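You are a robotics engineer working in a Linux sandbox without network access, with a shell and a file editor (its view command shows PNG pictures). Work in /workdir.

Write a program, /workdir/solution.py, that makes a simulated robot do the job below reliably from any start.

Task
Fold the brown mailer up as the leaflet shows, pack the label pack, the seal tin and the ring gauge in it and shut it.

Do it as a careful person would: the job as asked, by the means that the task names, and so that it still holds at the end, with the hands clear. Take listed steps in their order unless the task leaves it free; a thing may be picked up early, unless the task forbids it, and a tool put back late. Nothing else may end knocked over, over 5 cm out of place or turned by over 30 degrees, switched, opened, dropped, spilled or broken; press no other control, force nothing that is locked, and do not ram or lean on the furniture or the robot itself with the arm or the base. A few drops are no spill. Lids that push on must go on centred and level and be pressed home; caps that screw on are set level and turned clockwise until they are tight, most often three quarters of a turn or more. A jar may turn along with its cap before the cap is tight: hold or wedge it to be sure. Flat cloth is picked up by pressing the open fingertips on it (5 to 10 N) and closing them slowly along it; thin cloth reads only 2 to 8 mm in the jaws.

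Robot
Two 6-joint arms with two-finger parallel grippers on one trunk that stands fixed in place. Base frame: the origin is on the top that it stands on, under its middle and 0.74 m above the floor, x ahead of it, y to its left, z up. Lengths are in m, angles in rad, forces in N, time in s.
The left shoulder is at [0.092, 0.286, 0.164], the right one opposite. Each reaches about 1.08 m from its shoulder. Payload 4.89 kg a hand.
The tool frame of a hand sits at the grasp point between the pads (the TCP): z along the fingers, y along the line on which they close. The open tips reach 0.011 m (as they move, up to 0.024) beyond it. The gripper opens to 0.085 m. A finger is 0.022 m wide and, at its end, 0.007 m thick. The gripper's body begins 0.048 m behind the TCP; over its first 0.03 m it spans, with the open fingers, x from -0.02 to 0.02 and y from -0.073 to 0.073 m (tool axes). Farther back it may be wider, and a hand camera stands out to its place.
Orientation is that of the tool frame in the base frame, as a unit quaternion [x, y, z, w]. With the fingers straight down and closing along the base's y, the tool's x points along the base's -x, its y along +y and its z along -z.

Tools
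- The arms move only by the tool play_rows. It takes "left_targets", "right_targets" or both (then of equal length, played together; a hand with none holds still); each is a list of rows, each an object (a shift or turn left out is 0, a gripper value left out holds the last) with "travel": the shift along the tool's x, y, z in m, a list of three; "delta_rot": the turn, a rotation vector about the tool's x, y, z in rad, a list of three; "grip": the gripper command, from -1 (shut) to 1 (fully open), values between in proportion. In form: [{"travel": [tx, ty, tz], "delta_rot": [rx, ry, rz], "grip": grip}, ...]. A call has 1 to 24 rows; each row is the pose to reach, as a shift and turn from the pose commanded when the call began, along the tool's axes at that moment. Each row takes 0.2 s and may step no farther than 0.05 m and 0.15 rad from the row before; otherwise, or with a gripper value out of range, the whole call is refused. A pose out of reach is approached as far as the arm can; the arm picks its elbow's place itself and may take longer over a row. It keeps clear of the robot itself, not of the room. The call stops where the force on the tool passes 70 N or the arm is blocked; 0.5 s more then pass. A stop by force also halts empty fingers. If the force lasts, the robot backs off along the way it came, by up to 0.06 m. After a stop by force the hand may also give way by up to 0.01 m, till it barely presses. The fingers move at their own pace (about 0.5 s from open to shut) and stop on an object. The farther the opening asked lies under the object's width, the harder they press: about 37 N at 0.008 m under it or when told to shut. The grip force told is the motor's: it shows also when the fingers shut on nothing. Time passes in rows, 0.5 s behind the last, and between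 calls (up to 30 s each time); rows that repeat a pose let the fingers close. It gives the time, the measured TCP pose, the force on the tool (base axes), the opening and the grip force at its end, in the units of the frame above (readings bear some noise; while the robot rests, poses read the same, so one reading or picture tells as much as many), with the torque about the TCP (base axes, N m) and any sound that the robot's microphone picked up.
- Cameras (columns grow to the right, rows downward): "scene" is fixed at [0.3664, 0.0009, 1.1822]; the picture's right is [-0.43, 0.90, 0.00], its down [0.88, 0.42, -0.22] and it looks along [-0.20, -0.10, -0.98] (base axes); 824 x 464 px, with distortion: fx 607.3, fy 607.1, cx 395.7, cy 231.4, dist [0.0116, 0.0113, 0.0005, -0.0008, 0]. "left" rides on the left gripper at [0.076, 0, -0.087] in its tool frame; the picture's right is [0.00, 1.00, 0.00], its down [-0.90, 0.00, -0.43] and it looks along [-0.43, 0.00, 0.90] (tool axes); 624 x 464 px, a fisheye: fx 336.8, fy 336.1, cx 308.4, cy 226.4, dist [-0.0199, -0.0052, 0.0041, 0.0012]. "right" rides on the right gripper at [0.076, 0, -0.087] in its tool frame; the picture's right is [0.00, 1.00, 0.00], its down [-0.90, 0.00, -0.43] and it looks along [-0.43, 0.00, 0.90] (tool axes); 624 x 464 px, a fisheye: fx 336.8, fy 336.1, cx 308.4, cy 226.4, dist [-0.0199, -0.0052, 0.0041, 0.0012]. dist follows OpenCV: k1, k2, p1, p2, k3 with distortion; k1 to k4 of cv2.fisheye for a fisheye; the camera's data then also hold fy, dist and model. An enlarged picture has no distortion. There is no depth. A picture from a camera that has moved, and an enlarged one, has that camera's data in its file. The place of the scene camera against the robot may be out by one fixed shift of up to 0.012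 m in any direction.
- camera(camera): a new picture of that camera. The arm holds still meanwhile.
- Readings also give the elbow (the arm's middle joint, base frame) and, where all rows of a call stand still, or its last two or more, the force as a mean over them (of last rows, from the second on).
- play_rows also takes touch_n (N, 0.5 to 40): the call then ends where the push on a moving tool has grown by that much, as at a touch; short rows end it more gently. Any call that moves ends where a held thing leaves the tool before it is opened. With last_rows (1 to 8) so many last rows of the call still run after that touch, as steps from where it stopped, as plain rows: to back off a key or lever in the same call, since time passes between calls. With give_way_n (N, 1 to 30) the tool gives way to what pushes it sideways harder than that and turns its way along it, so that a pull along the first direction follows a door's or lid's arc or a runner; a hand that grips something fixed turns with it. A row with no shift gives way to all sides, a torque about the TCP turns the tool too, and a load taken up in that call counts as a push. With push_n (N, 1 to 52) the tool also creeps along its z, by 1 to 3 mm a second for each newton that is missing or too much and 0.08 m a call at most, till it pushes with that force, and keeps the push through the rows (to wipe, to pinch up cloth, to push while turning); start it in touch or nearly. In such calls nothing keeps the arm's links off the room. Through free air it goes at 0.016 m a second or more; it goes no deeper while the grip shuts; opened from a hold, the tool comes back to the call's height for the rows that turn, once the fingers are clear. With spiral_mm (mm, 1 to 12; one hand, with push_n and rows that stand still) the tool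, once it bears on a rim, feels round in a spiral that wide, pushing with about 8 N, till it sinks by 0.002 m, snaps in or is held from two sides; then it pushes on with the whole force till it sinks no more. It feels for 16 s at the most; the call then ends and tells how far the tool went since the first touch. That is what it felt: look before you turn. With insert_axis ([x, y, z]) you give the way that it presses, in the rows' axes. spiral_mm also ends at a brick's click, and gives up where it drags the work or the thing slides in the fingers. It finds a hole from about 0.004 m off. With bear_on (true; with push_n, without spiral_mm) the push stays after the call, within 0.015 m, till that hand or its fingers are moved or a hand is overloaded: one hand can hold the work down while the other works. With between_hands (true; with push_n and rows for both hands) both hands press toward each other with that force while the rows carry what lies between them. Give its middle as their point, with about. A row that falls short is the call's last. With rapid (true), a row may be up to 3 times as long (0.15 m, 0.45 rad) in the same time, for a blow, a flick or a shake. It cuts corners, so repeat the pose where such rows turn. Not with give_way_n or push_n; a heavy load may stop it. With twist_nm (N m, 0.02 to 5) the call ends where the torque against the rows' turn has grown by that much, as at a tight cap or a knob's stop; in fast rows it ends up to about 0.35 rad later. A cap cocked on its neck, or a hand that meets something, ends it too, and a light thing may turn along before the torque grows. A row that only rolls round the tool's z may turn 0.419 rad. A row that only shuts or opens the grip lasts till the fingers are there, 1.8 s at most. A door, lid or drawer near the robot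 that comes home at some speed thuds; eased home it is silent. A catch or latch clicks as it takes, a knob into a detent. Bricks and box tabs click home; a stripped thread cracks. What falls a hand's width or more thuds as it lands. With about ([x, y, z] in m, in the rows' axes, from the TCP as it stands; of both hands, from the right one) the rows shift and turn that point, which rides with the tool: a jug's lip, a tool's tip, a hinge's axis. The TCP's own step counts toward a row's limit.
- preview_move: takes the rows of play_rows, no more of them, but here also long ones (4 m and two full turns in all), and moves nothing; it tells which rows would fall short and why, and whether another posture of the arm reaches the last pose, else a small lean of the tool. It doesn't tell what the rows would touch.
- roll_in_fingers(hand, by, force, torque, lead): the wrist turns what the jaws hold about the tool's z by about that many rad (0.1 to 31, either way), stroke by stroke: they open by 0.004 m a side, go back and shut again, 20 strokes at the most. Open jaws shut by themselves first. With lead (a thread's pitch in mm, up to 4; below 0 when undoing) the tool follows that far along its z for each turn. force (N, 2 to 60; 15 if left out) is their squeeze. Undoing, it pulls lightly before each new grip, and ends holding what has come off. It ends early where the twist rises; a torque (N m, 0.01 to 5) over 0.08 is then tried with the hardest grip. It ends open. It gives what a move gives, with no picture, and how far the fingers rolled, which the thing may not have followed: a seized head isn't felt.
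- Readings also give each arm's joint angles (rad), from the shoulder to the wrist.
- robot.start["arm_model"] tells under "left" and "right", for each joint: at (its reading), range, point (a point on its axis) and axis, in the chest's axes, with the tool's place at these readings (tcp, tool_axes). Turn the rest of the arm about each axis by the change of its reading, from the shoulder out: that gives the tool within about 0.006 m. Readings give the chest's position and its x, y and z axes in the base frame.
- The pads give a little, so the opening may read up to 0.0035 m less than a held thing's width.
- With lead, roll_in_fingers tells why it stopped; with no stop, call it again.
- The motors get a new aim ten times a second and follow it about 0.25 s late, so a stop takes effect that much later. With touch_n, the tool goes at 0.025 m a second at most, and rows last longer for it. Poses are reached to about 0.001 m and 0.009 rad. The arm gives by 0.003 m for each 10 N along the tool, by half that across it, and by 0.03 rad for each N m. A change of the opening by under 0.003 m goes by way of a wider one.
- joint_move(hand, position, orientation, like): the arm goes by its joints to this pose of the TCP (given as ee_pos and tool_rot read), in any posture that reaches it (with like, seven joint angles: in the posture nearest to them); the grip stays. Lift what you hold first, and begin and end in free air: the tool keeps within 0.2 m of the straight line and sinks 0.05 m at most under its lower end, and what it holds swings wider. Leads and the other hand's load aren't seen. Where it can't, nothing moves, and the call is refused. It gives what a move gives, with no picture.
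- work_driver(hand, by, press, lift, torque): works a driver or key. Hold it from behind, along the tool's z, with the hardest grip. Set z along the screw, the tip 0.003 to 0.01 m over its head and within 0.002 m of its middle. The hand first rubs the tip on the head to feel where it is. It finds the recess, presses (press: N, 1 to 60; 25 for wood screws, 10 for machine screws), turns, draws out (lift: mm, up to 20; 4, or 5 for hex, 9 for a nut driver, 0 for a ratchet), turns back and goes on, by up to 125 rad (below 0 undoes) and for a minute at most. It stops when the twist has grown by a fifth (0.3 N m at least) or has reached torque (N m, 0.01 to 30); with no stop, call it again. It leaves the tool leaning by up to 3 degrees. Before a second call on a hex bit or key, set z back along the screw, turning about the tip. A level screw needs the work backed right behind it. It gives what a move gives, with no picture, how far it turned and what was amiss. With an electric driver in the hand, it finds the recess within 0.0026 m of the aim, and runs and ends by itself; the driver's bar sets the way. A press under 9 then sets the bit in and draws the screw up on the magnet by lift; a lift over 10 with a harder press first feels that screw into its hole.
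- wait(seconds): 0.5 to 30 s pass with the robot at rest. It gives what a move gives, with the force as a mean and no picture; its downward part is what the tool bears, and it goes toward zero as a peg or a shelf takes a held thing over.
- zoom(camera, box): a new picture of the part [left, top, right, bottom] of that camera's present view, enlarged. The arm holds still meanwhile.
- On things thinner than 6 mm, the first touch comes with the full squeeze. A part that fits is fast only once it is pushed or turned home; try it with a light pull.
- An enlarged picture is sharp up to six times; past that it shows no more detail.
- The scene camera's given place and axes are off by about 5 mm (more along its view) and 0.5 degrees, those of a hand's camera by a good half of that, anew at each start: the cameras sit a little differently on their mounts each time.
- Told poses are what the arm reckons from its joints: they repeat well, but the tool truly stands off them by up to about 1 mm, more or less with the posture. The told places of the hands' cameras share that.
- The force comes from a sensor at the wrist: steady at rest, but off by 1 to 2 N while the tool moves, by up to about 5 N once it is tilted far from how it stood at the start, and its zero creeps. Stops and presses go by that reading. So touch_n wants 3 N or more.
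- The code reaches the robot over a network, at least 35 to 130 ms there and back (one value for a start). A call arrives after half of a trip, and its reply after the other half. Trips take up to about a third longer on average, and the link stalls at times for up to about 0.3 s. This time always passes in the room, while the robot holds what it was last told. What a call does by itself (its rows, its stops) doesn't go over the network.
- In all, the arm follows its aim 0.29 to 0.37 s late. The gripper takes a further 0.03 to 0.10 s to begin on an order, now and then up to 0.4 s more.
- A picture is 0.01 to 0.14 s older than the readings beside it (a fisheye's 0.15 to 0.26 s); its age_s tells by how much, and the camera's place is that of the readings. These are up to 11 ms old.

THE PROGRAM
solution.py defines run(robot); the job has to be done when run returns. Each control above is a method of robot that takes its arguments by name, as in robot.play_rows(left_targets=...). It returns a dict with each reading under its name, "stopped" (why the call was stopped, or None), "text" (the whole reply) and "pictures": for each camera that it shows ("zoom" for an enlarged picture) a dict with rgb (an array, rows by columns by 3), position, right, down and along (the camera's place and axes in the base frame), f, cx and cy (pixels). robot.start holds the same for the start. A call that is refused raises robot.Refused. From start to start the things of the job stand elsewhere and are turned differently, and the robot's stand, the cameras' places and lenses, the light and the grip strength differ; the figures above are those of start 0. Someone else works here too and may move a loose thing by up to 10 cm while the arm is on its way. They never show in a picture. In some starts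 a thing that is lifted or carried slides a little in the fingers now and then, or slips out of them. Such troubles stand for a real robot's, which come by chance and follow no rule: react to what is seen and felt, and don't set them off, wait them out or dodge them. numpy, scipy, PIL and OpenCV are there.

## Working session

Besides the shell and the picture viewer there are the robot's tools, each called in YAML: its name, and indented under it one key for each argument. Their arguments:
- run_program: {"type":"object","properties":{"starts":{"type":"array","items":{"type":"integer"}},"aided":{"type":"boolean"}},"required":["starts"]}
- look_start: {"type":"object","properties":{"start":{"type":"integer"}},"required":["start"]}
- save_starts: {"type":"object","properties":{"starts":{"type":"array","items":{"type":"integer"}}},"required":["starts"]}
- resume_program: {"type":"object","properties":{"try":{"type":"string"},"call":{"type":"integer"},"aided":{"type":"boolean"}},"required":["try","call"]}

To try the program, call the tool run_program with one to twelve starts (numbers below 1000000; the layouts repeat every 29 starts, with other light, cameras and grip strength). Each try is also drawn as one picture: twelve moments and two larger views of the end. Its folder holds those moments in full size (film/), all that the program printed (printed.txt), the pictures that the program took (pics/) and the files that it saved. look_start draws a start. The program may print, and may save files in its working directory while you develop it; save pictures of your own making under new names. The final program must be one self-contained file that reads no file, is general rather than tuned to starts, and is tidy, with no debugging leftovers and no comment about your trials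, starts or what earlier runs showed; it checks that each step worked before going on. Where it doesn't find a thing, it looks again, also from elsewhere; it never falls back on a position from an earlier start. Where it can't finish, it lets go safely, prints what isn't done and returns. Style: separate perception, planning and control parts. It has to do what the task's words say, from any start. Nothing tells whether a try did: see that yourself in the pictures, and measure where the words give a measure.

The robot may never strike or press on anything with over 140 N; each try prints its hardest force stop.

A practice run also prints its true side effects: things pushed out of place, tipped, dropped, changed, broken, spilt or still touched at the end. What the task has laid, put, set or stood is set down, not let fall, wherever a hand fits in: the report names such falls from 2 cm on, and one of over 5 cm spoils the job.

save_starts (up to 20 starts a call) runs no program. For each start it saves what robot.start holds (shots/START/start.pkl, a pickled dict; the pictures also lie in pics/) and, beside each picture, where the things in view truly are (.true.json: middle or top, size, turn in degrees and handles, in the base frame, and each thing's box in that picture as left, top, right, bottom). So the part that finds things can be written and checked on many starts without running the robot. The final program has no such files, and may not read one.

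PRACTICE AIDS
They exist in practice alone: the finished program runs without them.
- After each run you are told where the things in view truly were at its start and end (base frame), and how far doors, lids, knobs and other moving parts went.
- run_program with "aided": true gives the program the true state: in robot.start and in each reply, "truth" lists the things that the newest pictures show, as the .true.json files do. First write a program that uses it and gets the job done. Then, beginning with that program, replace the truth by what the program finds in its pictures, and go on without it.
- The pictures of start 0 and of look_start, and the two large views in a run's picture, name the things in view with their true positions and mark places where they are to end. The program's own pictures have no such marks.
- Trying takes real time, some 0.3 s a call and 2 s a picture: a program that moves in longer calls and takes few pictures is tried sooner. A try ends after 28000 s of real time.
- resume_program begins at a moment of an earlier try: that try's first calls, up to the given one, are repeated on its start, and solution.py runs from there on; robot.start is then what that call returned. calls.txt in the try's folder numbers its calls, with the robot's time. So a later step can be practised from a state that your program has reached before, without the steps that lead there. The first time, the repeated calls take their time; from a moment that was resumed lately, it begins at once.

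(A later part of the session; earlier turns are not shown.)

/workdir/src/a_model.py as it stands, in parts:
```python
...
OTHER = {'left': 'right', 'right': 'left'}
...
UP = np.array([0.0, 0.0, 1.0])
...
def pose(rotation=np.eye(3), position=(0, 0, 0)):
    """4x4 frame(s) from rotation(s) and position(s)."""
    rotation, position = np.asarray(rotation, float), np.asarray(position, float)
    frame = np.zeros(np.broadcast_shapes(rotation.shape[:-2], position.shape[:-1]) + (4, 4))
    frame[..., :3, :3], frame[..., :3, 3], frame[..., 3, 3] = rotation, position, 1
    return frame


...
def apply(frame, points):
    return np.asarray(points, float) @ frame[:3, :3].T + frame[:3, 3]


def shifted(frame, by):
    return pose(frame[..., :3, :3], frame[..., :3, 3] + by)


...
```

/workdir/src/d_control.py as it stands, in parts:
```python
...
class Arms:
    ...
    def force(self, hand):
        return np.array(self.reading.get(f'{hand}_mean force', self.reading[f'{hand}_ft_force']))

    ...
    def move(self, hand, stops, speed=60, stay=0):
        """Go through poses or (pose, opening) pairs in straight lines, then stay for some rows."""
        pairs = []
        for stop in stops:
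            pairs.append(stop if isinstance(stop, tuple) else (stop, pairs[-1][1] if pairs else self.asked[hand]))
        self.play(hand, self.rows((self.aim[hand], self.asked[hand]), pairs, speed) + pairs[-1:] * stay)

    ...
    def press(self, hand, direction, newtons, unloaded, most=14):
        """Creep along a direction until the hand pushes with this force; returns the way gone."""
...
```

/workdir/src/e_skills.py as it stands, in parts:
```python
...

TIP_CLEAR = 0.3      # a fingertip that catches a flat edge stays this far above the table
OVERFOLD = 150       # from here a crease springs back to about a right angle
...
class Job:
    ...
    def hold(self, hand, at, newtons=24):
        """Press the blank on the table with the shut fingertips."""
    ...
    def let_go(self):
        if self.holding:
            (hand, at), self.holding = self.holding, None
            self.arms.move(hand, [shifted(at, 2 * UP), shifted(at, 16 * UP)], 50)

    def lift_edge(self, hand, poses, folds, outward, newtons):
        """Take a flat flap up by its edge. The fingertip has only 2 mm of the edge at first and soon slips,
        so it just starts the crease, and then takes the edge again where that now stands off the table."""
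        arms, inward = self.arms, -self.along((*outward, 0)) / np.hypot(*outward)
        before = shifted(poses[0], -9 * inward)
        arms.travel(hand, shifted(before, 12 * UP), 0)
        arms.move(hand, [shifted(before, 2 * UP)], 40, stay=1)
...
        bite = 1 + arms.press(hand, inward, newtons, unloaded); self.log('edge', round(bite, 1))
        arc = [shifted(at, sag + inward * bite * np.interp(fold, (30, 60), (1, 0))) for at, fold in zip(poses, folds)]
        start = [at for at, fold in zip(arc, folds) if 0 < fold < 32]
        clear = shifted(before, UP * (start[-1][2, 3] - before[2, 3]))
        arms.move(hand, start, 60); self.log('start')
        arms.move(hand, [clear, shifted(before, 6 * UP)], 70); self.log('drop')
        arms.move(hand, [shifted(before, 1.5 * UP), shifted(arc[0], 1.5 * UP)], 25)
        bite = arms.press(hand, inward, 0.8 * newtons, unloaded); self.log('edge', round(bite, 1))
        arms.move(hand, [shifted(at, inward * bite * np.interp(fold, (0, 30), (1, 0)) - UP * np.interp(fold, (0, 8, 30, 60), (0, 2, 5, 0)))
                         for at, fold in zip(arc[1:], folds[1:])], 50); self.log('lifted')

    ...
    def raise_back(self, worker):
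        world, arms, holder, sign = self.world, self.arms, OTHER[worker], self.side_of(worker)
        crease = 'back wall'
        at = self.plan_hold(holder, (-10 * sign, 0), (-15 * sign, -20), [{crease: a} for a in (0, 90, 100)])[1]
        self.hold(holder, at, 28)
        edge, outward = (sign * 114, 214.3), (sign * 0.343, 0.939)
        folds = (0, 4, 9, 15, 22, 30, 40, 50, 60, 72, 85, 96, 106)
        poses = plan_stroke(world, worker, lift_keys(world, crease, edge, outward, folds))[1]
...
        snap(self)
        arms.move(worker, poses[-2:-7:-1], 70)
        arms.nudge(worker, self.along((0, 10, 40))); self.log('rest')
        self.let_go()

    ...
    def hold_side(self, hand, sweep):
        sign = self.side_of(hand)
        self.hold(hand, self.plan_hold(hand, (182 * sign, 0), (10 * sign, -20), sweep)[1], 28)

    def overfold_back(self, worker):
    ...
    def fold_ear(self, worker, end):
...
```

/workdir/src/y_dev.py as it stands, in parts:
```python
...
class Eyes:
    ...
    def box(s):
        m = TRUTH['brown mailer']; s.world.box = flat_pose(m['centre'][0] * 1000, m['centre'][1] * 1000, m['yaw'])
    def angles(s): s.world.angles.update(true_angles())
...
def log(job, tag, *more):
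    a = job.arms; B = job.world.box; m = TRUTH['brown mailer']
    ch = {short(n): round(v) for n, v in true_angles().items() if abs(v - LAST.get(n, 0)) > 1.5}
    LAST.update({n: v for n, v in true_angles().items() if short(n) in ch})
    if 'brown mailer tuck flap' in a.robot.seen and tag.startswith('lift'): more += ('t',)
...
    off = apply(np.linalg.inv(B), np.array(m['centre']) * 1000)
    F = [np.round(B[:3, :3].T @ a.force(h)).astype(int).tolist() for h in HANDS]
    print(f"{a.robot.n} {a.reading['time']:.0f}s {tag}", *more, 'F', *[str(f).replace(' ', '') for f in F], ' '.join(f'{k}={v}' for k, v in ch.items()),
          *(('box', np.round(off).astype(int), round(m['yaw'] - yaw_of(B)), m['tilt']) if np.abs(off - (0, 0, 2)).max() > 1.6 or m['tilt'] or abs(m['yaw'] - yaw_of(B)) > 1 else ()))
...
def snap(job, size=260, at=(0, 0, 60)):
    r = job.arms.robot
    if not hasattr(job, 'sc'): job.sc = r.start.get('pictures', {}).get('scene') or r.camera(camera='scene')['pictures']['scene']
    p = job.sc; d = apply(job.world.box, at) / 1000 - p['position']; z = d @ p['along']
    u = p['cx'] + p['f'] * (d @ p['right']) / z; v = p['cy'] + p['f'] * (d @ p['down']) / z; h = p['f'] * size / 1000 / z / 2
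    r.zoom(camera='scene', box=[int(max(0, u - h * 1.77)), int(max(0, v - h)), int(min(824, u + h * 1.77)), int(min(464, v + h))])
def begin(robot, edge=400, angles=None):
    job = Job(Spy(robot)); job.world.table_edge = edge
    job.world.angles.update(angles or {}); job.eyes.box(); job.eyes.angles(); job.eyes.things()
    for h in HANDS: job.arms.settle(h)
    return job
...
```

run_program:
  starts: [6]
  aided: true

```text
start 6: the program crashed; ended at 112 s after 54 calls; force stops 0; side effects: sample mailer left inner is still touched; picture: runs/024_start6/film.png
truly, at the start (base frame, m): brown mailer middle [0.318, -0.011, 0.002], turned 90.0 degrees; label pack middle [0.184, -0.286, 0.008], turned 92.0 degrees; brown mailer inside top [0.314, -0.011, 0.003], turned 90.0 degrees; seal tin middle [0.226, 0.336, 0.008], turned 178.0 degrees; ring gauge middle [0.229, 0.253, 0.008], turned -176.0 degrees; brown mailer left front ear middle [0.406, -0.127, 0.002], turned to -0.0 degrees (shut 90.0, open 0.0); brown mailer front wall middle [0.408, -0.012, 0.002], turned to -0.0 degrees (shut 90.0, open 0.0); brown mailer left wall top middle [0.317, -0.175, 0.002], turned to 0.0 degrees (shut 90.0, open 0.0); brown mailer left outer wall middle [0.317, -0.138, 0.002], turned to -0.0 degrees (shut 90.0, open 0.0); brown mailer left inner wall middle [0.317, -0.211, 0.002], turned to 0.0 degrees (shut 90.0, open 0.0); brown mailer right front ear middle [0.408, 0.103, 0.002], turned to -0.0 degrees (shut 90.0, open 0.0); brown mailer right inner wall middle [0.32, 0.189, 0.002], turned to 0.0 degrees (shut 90.0, open 0.0); brown mailer left back ear middle [0.229, -0.126, 0.002], turned to 0.0 degrees (shut 90.0, open 0.0); brown mailer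 right wall top middle [0.319, 0.153, 0.002], turned to 0.0 degrees (shut 90.0, open 0.0); brown mailer right outer wall middle [0.319, 0.116, 0.002], turned to -0.0 degrees (shut 90.0, open 0.0); brown mailer back wall middle [0.228, -0.01, 0.002], turned to -0.0 degrees (shut 90.0, open 0.0)
truly, at the end (base frame, m): brown mailer middle [0.368, -0.011, 0.002], turned 90.0 degrees; label pack middle [0.184, -0.286, 0.008], turned 92.0 degrees; brown mailer inside top [0.364, -0.011, 0.003], turned 90.0 degrees; seal tin middle [0.226, 0.336, 0.008], turned 178.0 degrees; ring gauge middle [0.229, 0.253, 0.008], turned -176.0 degrees; brown mailer left inner wall middle [0.366, -0.211, 0.001], turned to 0.6 degrees (shut 90.0, open 0.0); brown mailer left wall top middle [0.367, -0.175, 0.001], turned to -0.5 degrees (shut 90.0, open 0.0); brown mailer left outer wall middle [0.367, -0.138, 0.002], turned to -0.0 degrees (shut 90.0, open 0.0); brown mailer left front ear middle [0.431, -0.126, 0.033], turned to -12.8 degrees (shut 90.0, open 0.0); brown mailer left back ear middle [0.278, -0.125, 0.002], turned to 0.1 degrees (shut 90.0, open 0.0); brown mailer right lid wing middle [0.19, 0.097, 0.006], turned to 1.3 degrees (shut 90.0, open 0.0); brown mailer front wall middle [0.426, -0.011, 0.035], turned to 86.5 degrees (shut 90.0, open 0.0); brown mailer right back ear middle [0.28, 0.105, 0.002], turned to 0.0 degrees (shut 90.0, open 0.0); brown mailer left lid wing middle [0.189, -0.117, 0.006], turned to 1.0 degrees (shut 90.0, open 0.0); brown mailer lid middle [0.189, -0.01, 0.005], turned to 2.6 degrees (shut 90.0, open 0.0); brown mailer back wall middle [0.277, -0.01, 0.002], turned to 0.6 degrees (shut 90.0, open 0.0)
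truly, parts that move: brown mailer left front ear turns from 90 (shut) to 0 (open) degrees: -0 at the start, -27.9 to -0 on the way, -12.8 at the end; brown mailer front wall turns from 90 (shut) to 0 (open) degrees: -0 at the start, -0 to 146.9 on the way, 86.5 at the end; brown mailer left wall top turns from 90 (shut) to 0 (open) degrees: 0 at the start, -0.5 to 0 on the way, -0.5 at the end; brown mailer left outer wall turns from 90 (shut) to 0 (open) degrees: -0 at the start, -0 to 0.2 on the way, -0 at the end; brown mailer left inner wall turns from 90 (shut) to 0 (open) degrees: 0 at the start, 0 to 0.6 on the way, 0.6 at the end; brown mailer right front ear turns from 90 (shut) to 0 (open) degrees: -0 at the start, -27.9 to -0 on the way, -12.8 at the end; brown mailer right inner wall turns from 90 (shut) to 0 (open) degrees: 0 at the start, 0 to 0 on the way, -0 at the end; brown mailer left back ear turns from 90 (shut) to 0 (open) degrees: 0 at the start, 0 to 0.2 on the way, 0.1 at the end
13 25s edge 5.5 F [4,4,28] [-1,-14,0] 
14 26s start F [3,5,28] [-2,-11,1] fw=29
15 28s drop F [3,5,28] [-1,0,0] fw=8
17 31s edge 0.8 F [3,4,28] [0,-13,1] 
18 33s lifted F [3,5,27] [0,-5,1] fw=57
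20 45s over F [3,5,28] [-2,-7,6] fw=147 lfe=-28 rfe=-28
21 47s rest F [3,5,28] [-1,-2,-1] fw=87 lfe=-13 rfe=-13
26 58s pinch 2.9 F [0,0,0] [0,0,0] fw=90
27 59s slid F [0,0,0] [-1,0,0] 
29 61s STAGE back F [0,0,0] [0,0,0] fw=87
41 83s edge 4.9 F [7,9,4] [-4,-1,18]  box [ 0 -2  2] 0 0
42 86s start F [0,0,0] [-4,-3,18]  box [ 0 -2  2] 0 0
43 88s drop F [0,0,0] [-4,-3,18]  box [ 0 -2  2] 0 0
44 89s edge 0.0 F [4,9,1] [-4,-2,18]  box [ 0 -2  2] 0 0
46 97s lifted F [0,0,0] [-3,-3,18]  box [ 0 -3  2] 0 0
49 102s rest F [0,0,0] [-3,-3,18] lid=2 box [ 0 -3  2] 0 0
50 103s STAGE overfold F [0,0,0] [-1,0,-1]  box [0 0 2] 0 1
Traceback (most recent call last):
  File "solution.py", line 823, in run
    job.overfold_back('left'); job.eyes.angles()
    ~~~~~~~~~~~~~~~~~^^^^^^^^
  File "solution.py", line 711, in overfold_back
    self.stroke(worker, key(start, 18)._replace(touching=()),
    ~~~~~~~~~~~^^^^^^^^^^^^^^^^^^^^^^^^^^^^^^^^^^^^^^^^^^^^^^
  File "solution.py", line 692, in stroke
    poses = plan_stroke(self.world, hand, [approach] + push + retreat)[1]
            ~~~~~~~~~~~^^^^^^^^^^^^^^^^^^^^^^^^^^^^^^^^^^^^^^^^^^^^^^^
  File "solution.py", line 801, in plan_stroke
    try: c, poses = _plan_stroke(world, hand, keys, stiffness, with_other)
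                    ~~~~~~~~~~~~^^^^^^^^^^^^^^^^^^^^^^^^^^^^^^^^^^^^^^^^^^
  File "solution.py", line 371, in plan_stroke
    raise Failed(f'the {hand} hand has no room at pose {number + 1} of {len(keys)}')
<run_path>.Failed: the left hand has no room at pose 1 of 14
```

```bash
cd /workdir; python3 - <<'E'
s=open('src/e_skills.py').read()
s=s.replace("""        sag = UP * (arms.aim[hand][2, 3] - arms.pose(hand)[2, 3])
        unloaded = arms.force(hand)
        arms.move(hand, [shifted(before, sag), shifted(poses[0], sag + inward)], 16, stay=2)
""","""        unloaded, sag = arms.force(hand), arms.aim[hand][2, 3] - arms.pose(hand)[2, 3]
        arms.move(hand, [shifted(before, -UP * (TIP_CLEAR + 1.2))], 4, stay=2)
        arms.press(hand, -UP, 2.0, unloaded, 3)
        sag = UP * (sag + arms.pose(hand)[2, 3] + TIP_CLEAR - before[2, 3]); self.log('table', sag)
        arms.move(hand, [shifted(before, sag + 0.3 * UP), shifted(poses[0], sag + inward)], 14, stay=2)
""")
s=s.replace("TIP_CLEAR = 1.0 ","TIP_CLEAR = 0.3 ")
s=s.replace("self.lift_edge(worker, poses, folds, outward, 10)","self.lift_edge(worker, poses, folds, outward, 8)").replace("""(0, 90, 100)])[1]
        self.hold(holder, at, 24)""","""(0, 90, 100)])[1]
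        self.hold(holder, at, 28)""")
open('src/e_skills.py','w').write(s)
s=open('src/y_dev.py').read()
s=s.replace("    off = apply(","""    if tag in ('edge', 'table', 'start'):
        h = OTHER[job.holding[0]]; more += (apply(np.linalg.inv(B) @ a.pose(h), (0, 0, 24)),)
    off = apply(""")
open('src/y_dev.py','w').write(s)
E
cat > dev/r2.py <<'E'
def run(robot):
    job = begin(robot, 400, {'front wall': 87}); fake = globals().get('FAKE')
    job.log('STAGE back'); job.raise_back('left')
    job.world.angles['back wall'] = 50
    if not fake: job.eyes.box(); job.eyes.angles()
    job.log('STAGE overfold')
    job.hold_side('right', [{'back wall': a} for a in (50, 90, 120, 150)])
    job.overfold_back('left'); job.eyes.angles()
    job.fold_ear('left', 'back'); job.eyes.angles()
    job.fold_ear('left', 'front'); job.let_go(); snap(job)
    job.log('end')
E
dev/B dev/r2.py; dev/F 6 365,-11,90 | tail -3
```

```text
  plan left 55.7 (10,20|30) (30,0|45) (40,0|45) (50,-10|60) (40,-20|60)
  plan left 23.2 (30,-20|75) (30,-10|60) (30,0|45) (30,10|45)
cpu 14.0
```

resume_program:
  try: "runs/024_start6"
  call: 29
  aided: true

```text
start 6: the program crashed; ended at 115 s after 28 calls; force stops 0; side effects: sample mailer left inner is still touched; picture: runs/025_start6/film.png
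truly, at the start (base frame, m): brown mailer middle [0.318, -0.011, 0.002], turned 90.0 degrees; label pack middle [0.184, -0.286, 0.008], turned 92.0 degrees; brown mailer inside top [0.314, -0.011, 0.003], turned 90.0 degrees; seal tin middle [0.226, 0.336, 0.008], turned 178.0 degrees; ring gauge middle [0.229, 0.253, 0.008], turned -176.0 degrees; brown mailer left front ear middle [0.406, -0.127, 0.002], turned to -0.0 degrees (shut 90.0, open 0.0); brown mailer front wall middle [0.408, -0.012, 0.002], turned to -0.0 degrees (shut 90.0, open 0.0); brown mailer left wall top middle [0.317, -0.175, 0.002], turned to 0.0 degrees (shut 90.0, open 0.0); brown mailer left outer wall middle [0.317, -0.138, 0.002], turned to -0.0 degrees (shut 90.0, open 0.0); brown mailer left inner wall middle [0.317, -0.211, 0.002], turned to 0.0 degrees (shut 90.0, open 0.0); brown mailer right front ear middle [0.408, 0.103, 0.002], turned to -0.0 degrees (shut 90.0, open 0.0); brown mailer right inner wall middle [0.32, 0.189, 0.002], turned to 0.0 degrees (shut 90.0, open 0.0); brown mailer left back ear middle [0.229, -0.126, 0.002], turned to 0.0 degrees (shut 90.0, open 0.0); brown mailer right wall top middle [0.319, 0.153, 0.002], turned to 0.0 degrees (shut 90.0, open 0.0); brown mailer right outer wall middle [0.319, 0.116, 0.002], turned to -0.0 degrees (shut 90.0, open 0.0); brown mailer back wall middle [0.228, -0.01, 0.002], turned to -0.0 degrees (shut 90.0, open 0.0)
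truly, at the end (base frame, m): brown mailer middle [0.367, -0.011, 0.002], turned 90.0 degrees; label pack middle [0.184, -0.286, 0.008], turned 92.0 degrees; brown mailer inside top [0.363, -0.011, 0.003], turned 90.0 degrees; seal tin middle [0.226, 0.336, 0.008], turned 178.0 degrees; ring gauge middle [0.229, 0.253, 0.008], turned -176.0 degrees; brown mailer left inner wall middle [0.366, -0.211, 0.001], turned to 0.6 degrees (shut 90.0, open 0.0); brown mailer left wall top middle [0.366, -0.175, 0.001], turned to -0.5 degrees (shut 90.0, open 0.0); brown mailer left outer wall middle [0.366, -0.138, 0.002], turned to -0.0 degrees (shut 90.0, open 0.0); brown mailer left front ear middle [0.431, -0.125, 0.033], turned to -12.8 degrees (shut 90.0, open 0.0); brown mailer left back ear middle [0.278, -0.125, 0.002], turned to 0.2 degrees (shut 90.0, open 0.0); brown mailer right lid wing middle [0.189, 0.097, 0.006], turned to 1.3 degrees (shut 90.0, open 0.0); brown mailer front wall middle [0.426, -0.011, 0.035], turned to 86.5 degrees (shut 90.0, open 0.0); brown mailer right back ear middle [0.279, 0.105, 0.002], turned to 0.0 degrees (shut 90.0, open 0.0); brown mailer left lid wing middle [0.188, -0.116, 0.006], turned to 0.9 degrees (shut 90.0, open 0.0); brown mailer lid middle [0.189, -0.01, 0.005], turned to 2.0 degrees (shut 90.0, open 0.0); brown mailer back wall middle [0.277, -0.01, 0.002], turned to 0.9 degrees (shut 90.0, open 0.0)
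truly, parts that move: brown mailer left front ear turns from 90 (shut) to 0 (open) degrees: -0 at the start, -27.9 to -0 on the way, -12.8 at the end; brown mailer front wall turns from 90 (shut) to 0 (open) degrees: -0 at the start, -0 to 146.9 on the way, 86.5 at the end; brown mailer left wall top turns from 90 (shut) to 0 (open) degrees: 0 at the start, -0.5 to 0 on the way, -0.5 at the end; brown mailer left outer wall turns from 90 (shut) to 0 (open) degrees: -0 at the start, -0 to 0.2 on the way, -0 at the end; brown mailer left inner wall turns from 90 (shut) to 0 (open) degrees: 0 at the start, 0 to 0.6 on the way, 0.6 at the end; brown mailer right front ear turns from 90 (shut) to 0 (open) degrees: -0 at the start, -27.9 to -0 on the way, -12.8 at the end; brown mailer right inner wall turns from 90 (shut) to 0 (open) degrees: 0 at the start, 0 to 0 on the way, -0 at the end; brown mailer left back ear turns from 90 (shut) to 0 (open) degrees: 0 at the start, 0 to 0.2 on the way, 0.2 at the end
2 63s STAGE back F [0,0,-1] [0,0,0] fw=87 lfe=-13
11 82s table [-0.  -0.  -0.4] [120.6 232.7  -0.1] F [1,1,5] [-3,6,29] rfe=-13
14 86s edge 2.6 [118.5 225.2  -0.1] F [5,7,4] [-3,5,29] 
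15 89s start [117.2 202.2  78.9] F [0,0,0] [-3,3,28] 
16 91s drop F [0,0,0] [-3,4,28] 
17 93s edge 0.0 [117.9 224.3   0.9] F [3,6,0] [-3,3,28] 
19 100s lifted F [0,1,0] [-2,2,28]  box [ 1 -2  2] 0 0
23 105s rest F [0,0,0] [-3,1,28] lid=2 box [ 1 -2  2] 0 0
24 107s STAGE overfold F [0,0,0] [-2,-1,-1]  box [0 0 2] 0 1
Traceback (most recent call last):
  File "solution.py", line 823, in run
    job.overfold_back('left'); job.eyes.angles()
    ~~~~~~~~~~~~~~~~~^^^^^^^^
  File "solution.py", line 713, in overfold_back
    self.stroke(worker, key(start, 18)._replace(touching=()),
    ~~~~~~~~~~~^^^^^^^^^^^^^^^^^^^^^^^^^^^^^^^^^^^^^^^^^^^^^^
  File "solution.py", line 694, in stroke
    poses = plan_stroke(self.world, hand, [approach] + push + retreat)[1]
            ~~~~~~~~~~~^^^^^^^^^^^^^^^^^^^^^^^^^^^^^^^^^^^^^^^^^^^^^^^
  File "solution.py", line 805, in plan_stroke
    try: c, poses = _plan_stroke(world, hand, keys, stiffness, with_other)
                    ~~~~~~~~~~~~^^^^^^^^^^^^^^^^^^^^^^^^^^^^^^^^^^^^^^^^^^
  File "solution.py", line 371, in plan_stroke
    raise Failed(f'the {hand} hand has no room at pose {number + 1} of {len(keys)}')
<run_path>.Failed: the left hand has no room at pose 1 of 14
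```

```bash
cd /workdir && ls -la . src dev && wc -l src/*.py
```

```text
.:
total 88
drwxr-xr-x 10 agent agent  4096 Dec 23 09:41 .
drwxr-xr-x 22 root  root   4096 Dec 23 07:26 ..
drwxr-xr-x  2 agent agent  4096 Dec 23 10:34 __pycache__
drwxr-xr-x  2 agent agent  4096 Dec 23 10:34 dev
drwxr-xr-x  2 agent agent  4096 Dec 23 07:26 pics
drwxr-xr-x 26 agent agent  4096 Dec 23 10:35 runs
drwxr-xr-x 34 agent agent  4096 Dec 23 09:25 shots
-rw-r--r--  1 agent agent 42569 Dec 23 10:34 solution.py
drwxr-xr-x  2 agent agent  4096 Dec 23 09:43 src
drwxr-xr-x  3 agent agent  4096 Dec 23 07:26 start0
drwxr-xr-x  2 agent agent  4096 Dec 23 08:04 view

dev:
total 116
drwxr-xr-x  2 agent agent 4096 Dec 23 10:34 .
drwxr-xr-x 10 agent agent 4096 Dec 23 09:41 ..
-rwxr-xr-x  1 agent agent  158 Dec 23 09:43 B
-rwxr-xr-x  1 agent agent  187 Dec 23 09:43 F
-rw-r--r--  1 agent agent  860 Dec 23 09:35 a1.py
-rw-r--r--  1 agent agent  501 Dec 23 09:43 a2.py
-rw-r--r--  1 agent agent 1211 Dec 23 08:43 an7.py
-rwxr-xr-x  1 agent agent   83 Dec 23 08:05 b
-rw-r--r--  1 agent agent 1131 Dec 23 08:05 cam.py
-rw-r--r--  1 agent agent  593 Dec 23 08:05 e1.py
-rw-r--r--  1 agent agent 1851 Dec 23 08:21 e2.py
-rw-r--r--  1 agent agent  886 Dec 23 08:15 e3.py
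-rw-r--r--  1 agent agent 1521 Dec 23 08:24 e4.py
-rw-r--r--  1 agent agent  971 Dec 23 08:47 e5.py
-rw-r--r--  1 agent agent  607 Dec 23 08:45 e6.py
-rw-r--r--  1 agent agent 2101 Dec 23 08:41 e7.py
-rw-r--r--  1 agent agent 2703 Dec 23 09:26 e8.py
-rw-r--r--  1 agent agent 2563 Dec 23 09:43 fake.py
-rw-r--r--  1 agent agent 1150 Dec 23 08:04 geom.py
-rw-r--r--  1 agent agent 1175 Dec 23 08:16 grect.py
-rw-r--r--  1 agent agent 3476 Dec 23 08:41 kin.py
-rw-r--r--  1 agent agent 4421 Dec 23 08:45 lib0.py
-rwxr-xr-x  1 agent agent  746 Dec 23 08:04 m.py
-rw-r--r--  1 agent agent  710 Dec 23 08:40 maps.py
-rw-r--r--  1 agent agent  903 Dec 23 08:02 overview.py
-rw-r--r--  1 agent agent  649 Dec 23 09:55 r1.py
-rw-r--r--  1 agent agent  518 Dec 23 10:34 r2.py
-rw-r--r--  1 agent agent   84 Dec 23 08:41 t.py

src:
total 60
drwxr-xr-x  2 agent agent  4096 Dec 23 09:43 .
drwxr-xr-x 10 agent agent  4096 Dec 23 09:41 ..
-rw-r--r--  1 agent agent 11317 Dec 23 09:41 a_model.py
-rw-r--r--  1 agent agent  8950 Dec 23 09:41 c_plan.py
-rw-r--r--  1 agent agent  5589 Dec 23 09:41 d_control.py
-rw-r--r--  1 agent agent 10382 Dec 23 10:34 e_skills.py
-rw-r--r--  1 agent agent  5813 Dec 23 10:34 y_dev.py
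  254 src/a_model.py
  167 src/c_plan.py
  109 src/d_control.py
  199 src/e_skills.py
   86 src/y_dev.py
  815 total
```

```bash
cd /workdir && cat src/a_model.py
```

```text
"""Fold the mailer, pack the three things in it and shut it.

Lengths are in mm and angles in degrees, except for joint angles and at the robot's interface.
The box frame lies under the middle of the mailer's floor: X to the box's right, Y towards the lid.
The parts of this file: models, perception, planning, control, the job.
"""
import itertools
from collections import namedtuple

import cv2
import numpy as np
from scipy.optimize import least_squares
from scipy.sparse.csgraph import dijkstra
from scipy.spatial.transform import Rotation

# ======================================================================================
# Models: frames, the card, the arms
# ======================================================================================

HANDS = ('left', 'right')
OTHER = {'left': 'right', 'right': 'left'}
SIDES = {'left': -1, 'right': 1}
UP = np.array([0.0, 0.0, 1.0])


class Failed(Exception):
    """A step could not be planned or did not work."""


def pose(rotation=np.eye(3), position=(0, 0, 0)):
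    """4x4 frame(s) from rotation(s) and position(s)."""
    rotation, position = np.asarray(rotation, float), np.asarray(position, float)
    frame = np.zeros(np.broadcast_shapes(rotation.shape[:-2], position.shape[:-1]) + (4, 4))
    frame[..., :3, :3], frame[..., :3, 3], frame[..., 3, 3] = rotation, position, 1
    return frame


def turn(axis, angle):
    return Rotation.from_rotvec(np.radians(angle) * np.asarray(axis, float)).as_matrix()


def flat_pose(x, y, yaw):
    return pose(turn(UP, yaw), (x, y, 0))


def yaw_of(frame):
    return np.degrees(np.arctan2(frame[1, 0], frame[0, 0]))


def apply(frame, points):
    return np.asarray(points, float) @ frame[:3, :3].T + frame[:3, 3]


def shifted(frame, by):
    return pose(frame[..., :3, :3], frame[..., :3, 3] + by)


def apart(a, b):
    """Distance and angle (rad) between two frames."""
    return np.linalg.norm(a[:3, 3] - b[:3, 3]), Rotation.from_matrix(a[:3, :3].T @ b[:3, :3]).magnitude()


def between(a, b, share):
    spin = Rotation.from_matrix(a[:3, :3].T @ b[:3, :3]).as_rotvec()
    return pose(a[:3, :3] @ Rotation.from_rotvec(spin * share).as_matrix(),
                a[:3, 3] + (b[:3, 3] - a[:3, 3]) * share)


# ---- the card ----

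CARD = 3.0
Panel = namedtuple('Panel', 'parent out hinge outline')  # out: from the hinge to the free edge


def rectangle(x0, x1, y0, y1):
    return [(x0, y0), (x1, y0), (x1, y1), (x0, y1)]


def cut_panels():
    """The blank as it lies flat, each panel after its parent."""
    panels = {
        'floor': (None, (0, 0), 0, rectangle(-93.3, 93.3, -56.5, 56.5)),
        'front wall': ('floor', (0, -1), 56.5, rectangle(-90, 90, -123, -56.5)),
        'back wall': ('floor', (0, 1), 56.5, rectangle(-90, 90, 56.5, 123.5)),
        'lid': ('back wall', (0, 1), 123.5, rectangle(-82, 82, 123.5, 233)),
        'tuck flap': ('lid', (0, 1), 233, [(-77, 233), (77, 233), (77, 273), (71.1, 287.1), (57, 293),
                                           (-57, 293), (-71.1, 287.1), (-77, 273)]),
    }
    ear = np.array([(90, 59.5), (141.5, 59.5), (141.5, 105), (118, 119), (90, 121)])
    wing = [(82, 126), (104, 131), (122, 143), (134, 158), (139.5, 172), (139.5, 205), (82, 226)]
    for side, sign in SIDES.items():
        for name, parent, hinge, outline in (
                ('front ear', 'front wall', 90, ear * (1, -1)),
                ('back ear', 'back wall', 90, ear),
                ('lid wing', 'lid', 82, wing),
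                ('outer wall', 'floor', 93.3, rectangle(93.3, 160.3, -57.5, 57.5)),
                ('wall top', f'{side} outer wall', 160.3, rectangle(160.3, 167.1, -54, 54)),
                ('inner wall', f'{side} wall top', 167.1, rectangle(167.1, 231, -51, 51))):
            panels[f'{side} {name}'] = (parent, (sign, 0), hinge, np.array(outline) * (sign, 1))
    return {name: Panel(parent, np.array([*out, 0.0]), hinge, np.array(outline, float))
            for name, (parent, out, hinge, outline) in panels.items()}


def edge_lines(outline):
    """Outward normals and offsets of a convex outline's edges."""
    run = np.roll(outline, -1, 0) - outline
    normals = run[:, ::-1] * (1, -1) / np.linalg.norm(run, axis=1)[:, None]
    normals *= np.sign(((outline - outline.mean(0)) * normals).sum(1))[:, None]
    return normals, (normals * outline).sum(1)


PANELS = cut_panels()
EDGES = {name: edge_lines(panel.outline) for name, panel in PANELS.items()}


def panel_frames(angles):
    """For each panel, the frame that takes its points on the flat blank to the box frame."""
    frames = {'floor': np.eye(4)}
    for name, panel in PANELS.items():
        if panel.parent:
            spin = turn(np.cross(panel.out, UP), angles.get(name, 0))
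            pivot = panel.out * panel.hinge + UP * CARD / 2
            frames[name] = frames[panel.parent] @ pose(spin, pivot - spin @ pivot)
    return frames


def rest_angle(fold, held=True):
    """Where a crease springs back to from this fold, at once or after being held."""
    return max(0.0, (0.63 if held else 0.53) * (fold - 8))


# ---- the arms: the right one is the mirror image of the left ----

SHOULDER = np.array([60.0, 420.0, 164.0])
JOINT_LOW = np.array([-2.967, -1.658, 0.035, -1.152, -2.967, -3.054])
JOINT_HIGH = np.array([2.967, 1.955, 2.862, 4.765, 2.967, 3.054])
UPPER_ARM, FOREARM, WRIST_DROP, WRIST_OFFSET, TOOL_LENGTH = 425.0, 392.0, 100.0, 134.0, 242.0
MIRROR = {'left': np.array([1.0, 1, 1]), 'right': np.array([1.0, -1, 1])}
MAX_OPENING = 85.0


def arm_points(hand, joints):
    """Joint places and link directions for rows of joint angles."""
    q = np.atleast_2d(joints).T[..., None]
    out = np.cos(q[0]) * (1, 0, 0) - np.sin(q[0]) * (0, 1, 0)
    side = np.cross(UP, out)
    upper = np.sin(q[1]) * out + np.cos(q[1]) * UP
    fore = np.sin(q[1] + q[2]) * out + np.cos(q[1] + q[2]) * UP
    drop = np.cos(q[1] + q[2] - q[3]) * out - np.sin(q[1] + q[2] - q[3]) * UP
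    z = -np.cos(q[4]) * side - np.sin(q[4]) * np.cross(drop, side)
    x = -np.cos(q[5]) * drop + np.sin(q[5]) * np.cross(z, drop)
    elbow = SHOULDER + UPPER_ARM * upper - 7 * side
    wrist1 = elbow + FOREARM * fore
    wrist2 = wrist1 - (WRIST_OFFSET - 7) * side
    wrist3 = wrist2 + WRIST_DROP * drop
    points = dict(base=SHOULDER + 0 * side, side=side, upper=upper, fore=fore, drop=drop, z=z, x=x,
                  shoulder=SHOULDER - 138 * side, elbow=elbow, wrist1=wrist1, wrist2=wrist2,
                  wrist3=wrist3, tcp=wrist3 + TOOL_LENGTH * z)
    points = {name: value * MIRROR[hand] for name, value in points.items()}
    points['y'] = np.cross(points['z'], points['x'])
    return points


def tool_poses(hand, joints):
    p = arm_points(hand, joints)
    return pose(np.stack([p['x'], p['y'], p['z']], -1), p['tcp'])


def joints_for(hand, poses):
    """Elbow-up joint angles for tool poses, and their distance from the joint limits (< 0: none)."""
    poses = np.reshape(poses, (-1, 4, 4))
    x, z, tcp = (poses[:, :3, i] * MIRROR[hand] for i in (0, 2, 3))
    wrist = tcp - TOOL_LENGTH * z - SHOULDER
    radius = np.hypot(wrist[:, 0], wrist[:, 1])
    pan = -np.arctan2(wrist[:, 1], wrist[:, 0]) - np.arcsin(np.clip(WRIST_OFFSET / radius, -1, 1))
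    pan = (pan + np.pi) % (2 * np.pi) - np.pi
    out = np.stack([np.cos(pan), -np.sin(pan), 0 * pan], 1)
    side = np.cross(UP, out)
    swing = np.arccos(np.clip(-(z * side).sum(1), -0.9999, 0.9999))
    drop = np.cross(z, side) / np.sin(swing)[:, None]
    reach = wrist - WRIST_DROP * drop
    ahead, above = (reach * out).sum(1), reach[:, 2]
    cosine = (ahead ** 2 + above ** 2 - UPPER_ARM ** 2 - FOREARM ** 2) / (2 * UPPER_ARM * FOREARM)
    elbow = np.arccos(np.clip(cosine, -1, 1))
    lift = np.arctan2(ahead, above) - np.arctan2(FOREARM * np.sin(elbow), UPPER_ARM + FOREARM * np.cos(elbow))
    pitch = (lift + elbow - np.arctan2(-drop[:, 2], (drop * out).sum(1)) + 1.335) % (2 * np.pi) - 1.335
    roll = np.arctan2((x * np.cross(z, drop)).sum(1), -(x * drop).sum(1))
    joints = np.stack([pan, lift, elbow, pitch, swing, roll], 1)
    room = np.minimum(joints - JOINT_LOW, JOINT_HIGH - joints).min(1)
    room = np.minimum(room, np.sin(swing) - 0.25)
    return joints, np.where((radius > WRIST_OFFSET + 5) & (abs(cosine) < 1), room, -1)


def arm_capsules(p):
    """The links as capsules (starts, ends, radii), from the base to the hand."""
    side, x, y, z, tcp = p['side'], p['x'], p['y'], p['z'], p['tcp']
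    starts, ends, radii = zip(
        (p['base'] - 100 * UP, p['base'] + 20 * UP, 60),
        (p['shoulder'] - 20 * side, p['shoulder'] + 100 * side, 60),
        (p['shoulder'], p['shoulder'] + 400 * p['upper'], 50),
        (p['elbow'] - 140 * side, p['elbow'] - 20 * side, 55),
        (p['elbow'] + 10 * p['fore'], p['wrist1'], 38),
        (p['wrist1'] + 20 * side, p['wrist1'] - 120 * side, 40),
        (p['wrist2'] - 10 * p['drop'], p['wrist2'] + 110 * p['drop'], 40),
        (p['wrist3'] - 20 * z, p['wrist3'] + 80 * z, 40),
        (tcp - 150 * z, tcp - 100 * z, 40),
        (tcp - 65 * z - 45 * y, tcp - 65 * z + 45 * y, 20),
        (tcp - 40 * z, tcp + 12 * z, 13),
        (tcp - 100 * z + 76 * x, tcp - 115 * z + 40 * x, 18),
        (tcp - 98 * z - 40 * x, tcp - 110 * z - 40 * x, 20))
    return np.stack(starts, 1), np.stack(ends, 1), np.array(radii, float)


MAST = (np.array([[(0, 0, -20), (-70, 0, 95), (-3, 0, 100), (-68, 0, 400.0)]]),
        np.array([[(0, 0, 30), (45, 0, 95), (-68, 0, 400), (-170, 0, 760.0)]]), np.array([50, 30, 20, 20.0]))
OWN_PAIRS = np.array([(i, j) for i in range(5) for j in range(i + 4, 13)]).T


def tip_reach(opening):
    """How far the fingertips stand beyond the TCP."""
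    return np.sqrt(57.15 ** 2 - (opening / 2 - 5) ** 2) - 32.8


def hand_spheres(opening):
    """The hand as spheres in the tool frame: rows of x, y, z, radius."""
    half, tip = opening / 2, tip_reach(opening)
    inner = np.array([half + 7.7, tip - 44.3])
    outer = inner + (17.9, -6.5)
    swing = np.arccos((half - 5) / 57.15) - 0.855
    knuckle = (30.6, -83.5) + 31.7 * np.array([np.cos(swing - 0.12), np.sin(swing - 0.12)])
    finger = [(x, half + 3.5, tip - depth, 4.5) for x in (-6.5, 0, 6.5) for depth in (4.5, 13, 22, 32)]
    finger += [(0, half + 7, tip - depth, 6.5) for depth in (13, 23, 33)]
    finger += [(x, *point, 7) for x in (-6.5, 6.5) for point in np.linspace(outer, knuckle, 4)]
    finger += [(x, *point, 7) for x in (-12, 12) for point in np.linspace(inner, (12.7, -77), 4)]
    finger += [(0, *(inner + outer) / 2 + (0, 5), 9), (0, *(knuckle + (30.6, -83.5)) / 2, 12)]
    body = [(0, y, -84, 20) for y in (-20, 0, 20)] + [(0, 0, z, 39) for z in (-118, -150, -185, -220, -255)]
    body += [(78, y, -97, 16) for y in (-8, 8)] + [(50, 0, -112, 16), (-39, 0, -98, 19), (-39, 0, -120, 19)]
    return np.vstack([finger, np.array(finger) * (1, -1, 1, 1), body])


SHUT_TIP = np.array([(x * a, y * b, z) for x, y, z in ((11, 5.7, 24), (7, 12.7, 17.7))
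                     for a in (-1, 1) for b in (-1, 1)])


class World:
    """What the program believes: the box, the table's edge, loose things and the arms."""

    def __init__(self):
        self.box = None
        self.angles = dict.fromkeys(PANELS, 0.0)
        self.table_edge = np.inf
        self.things = {}
        self.joints = {}
        self.opening = {}
```

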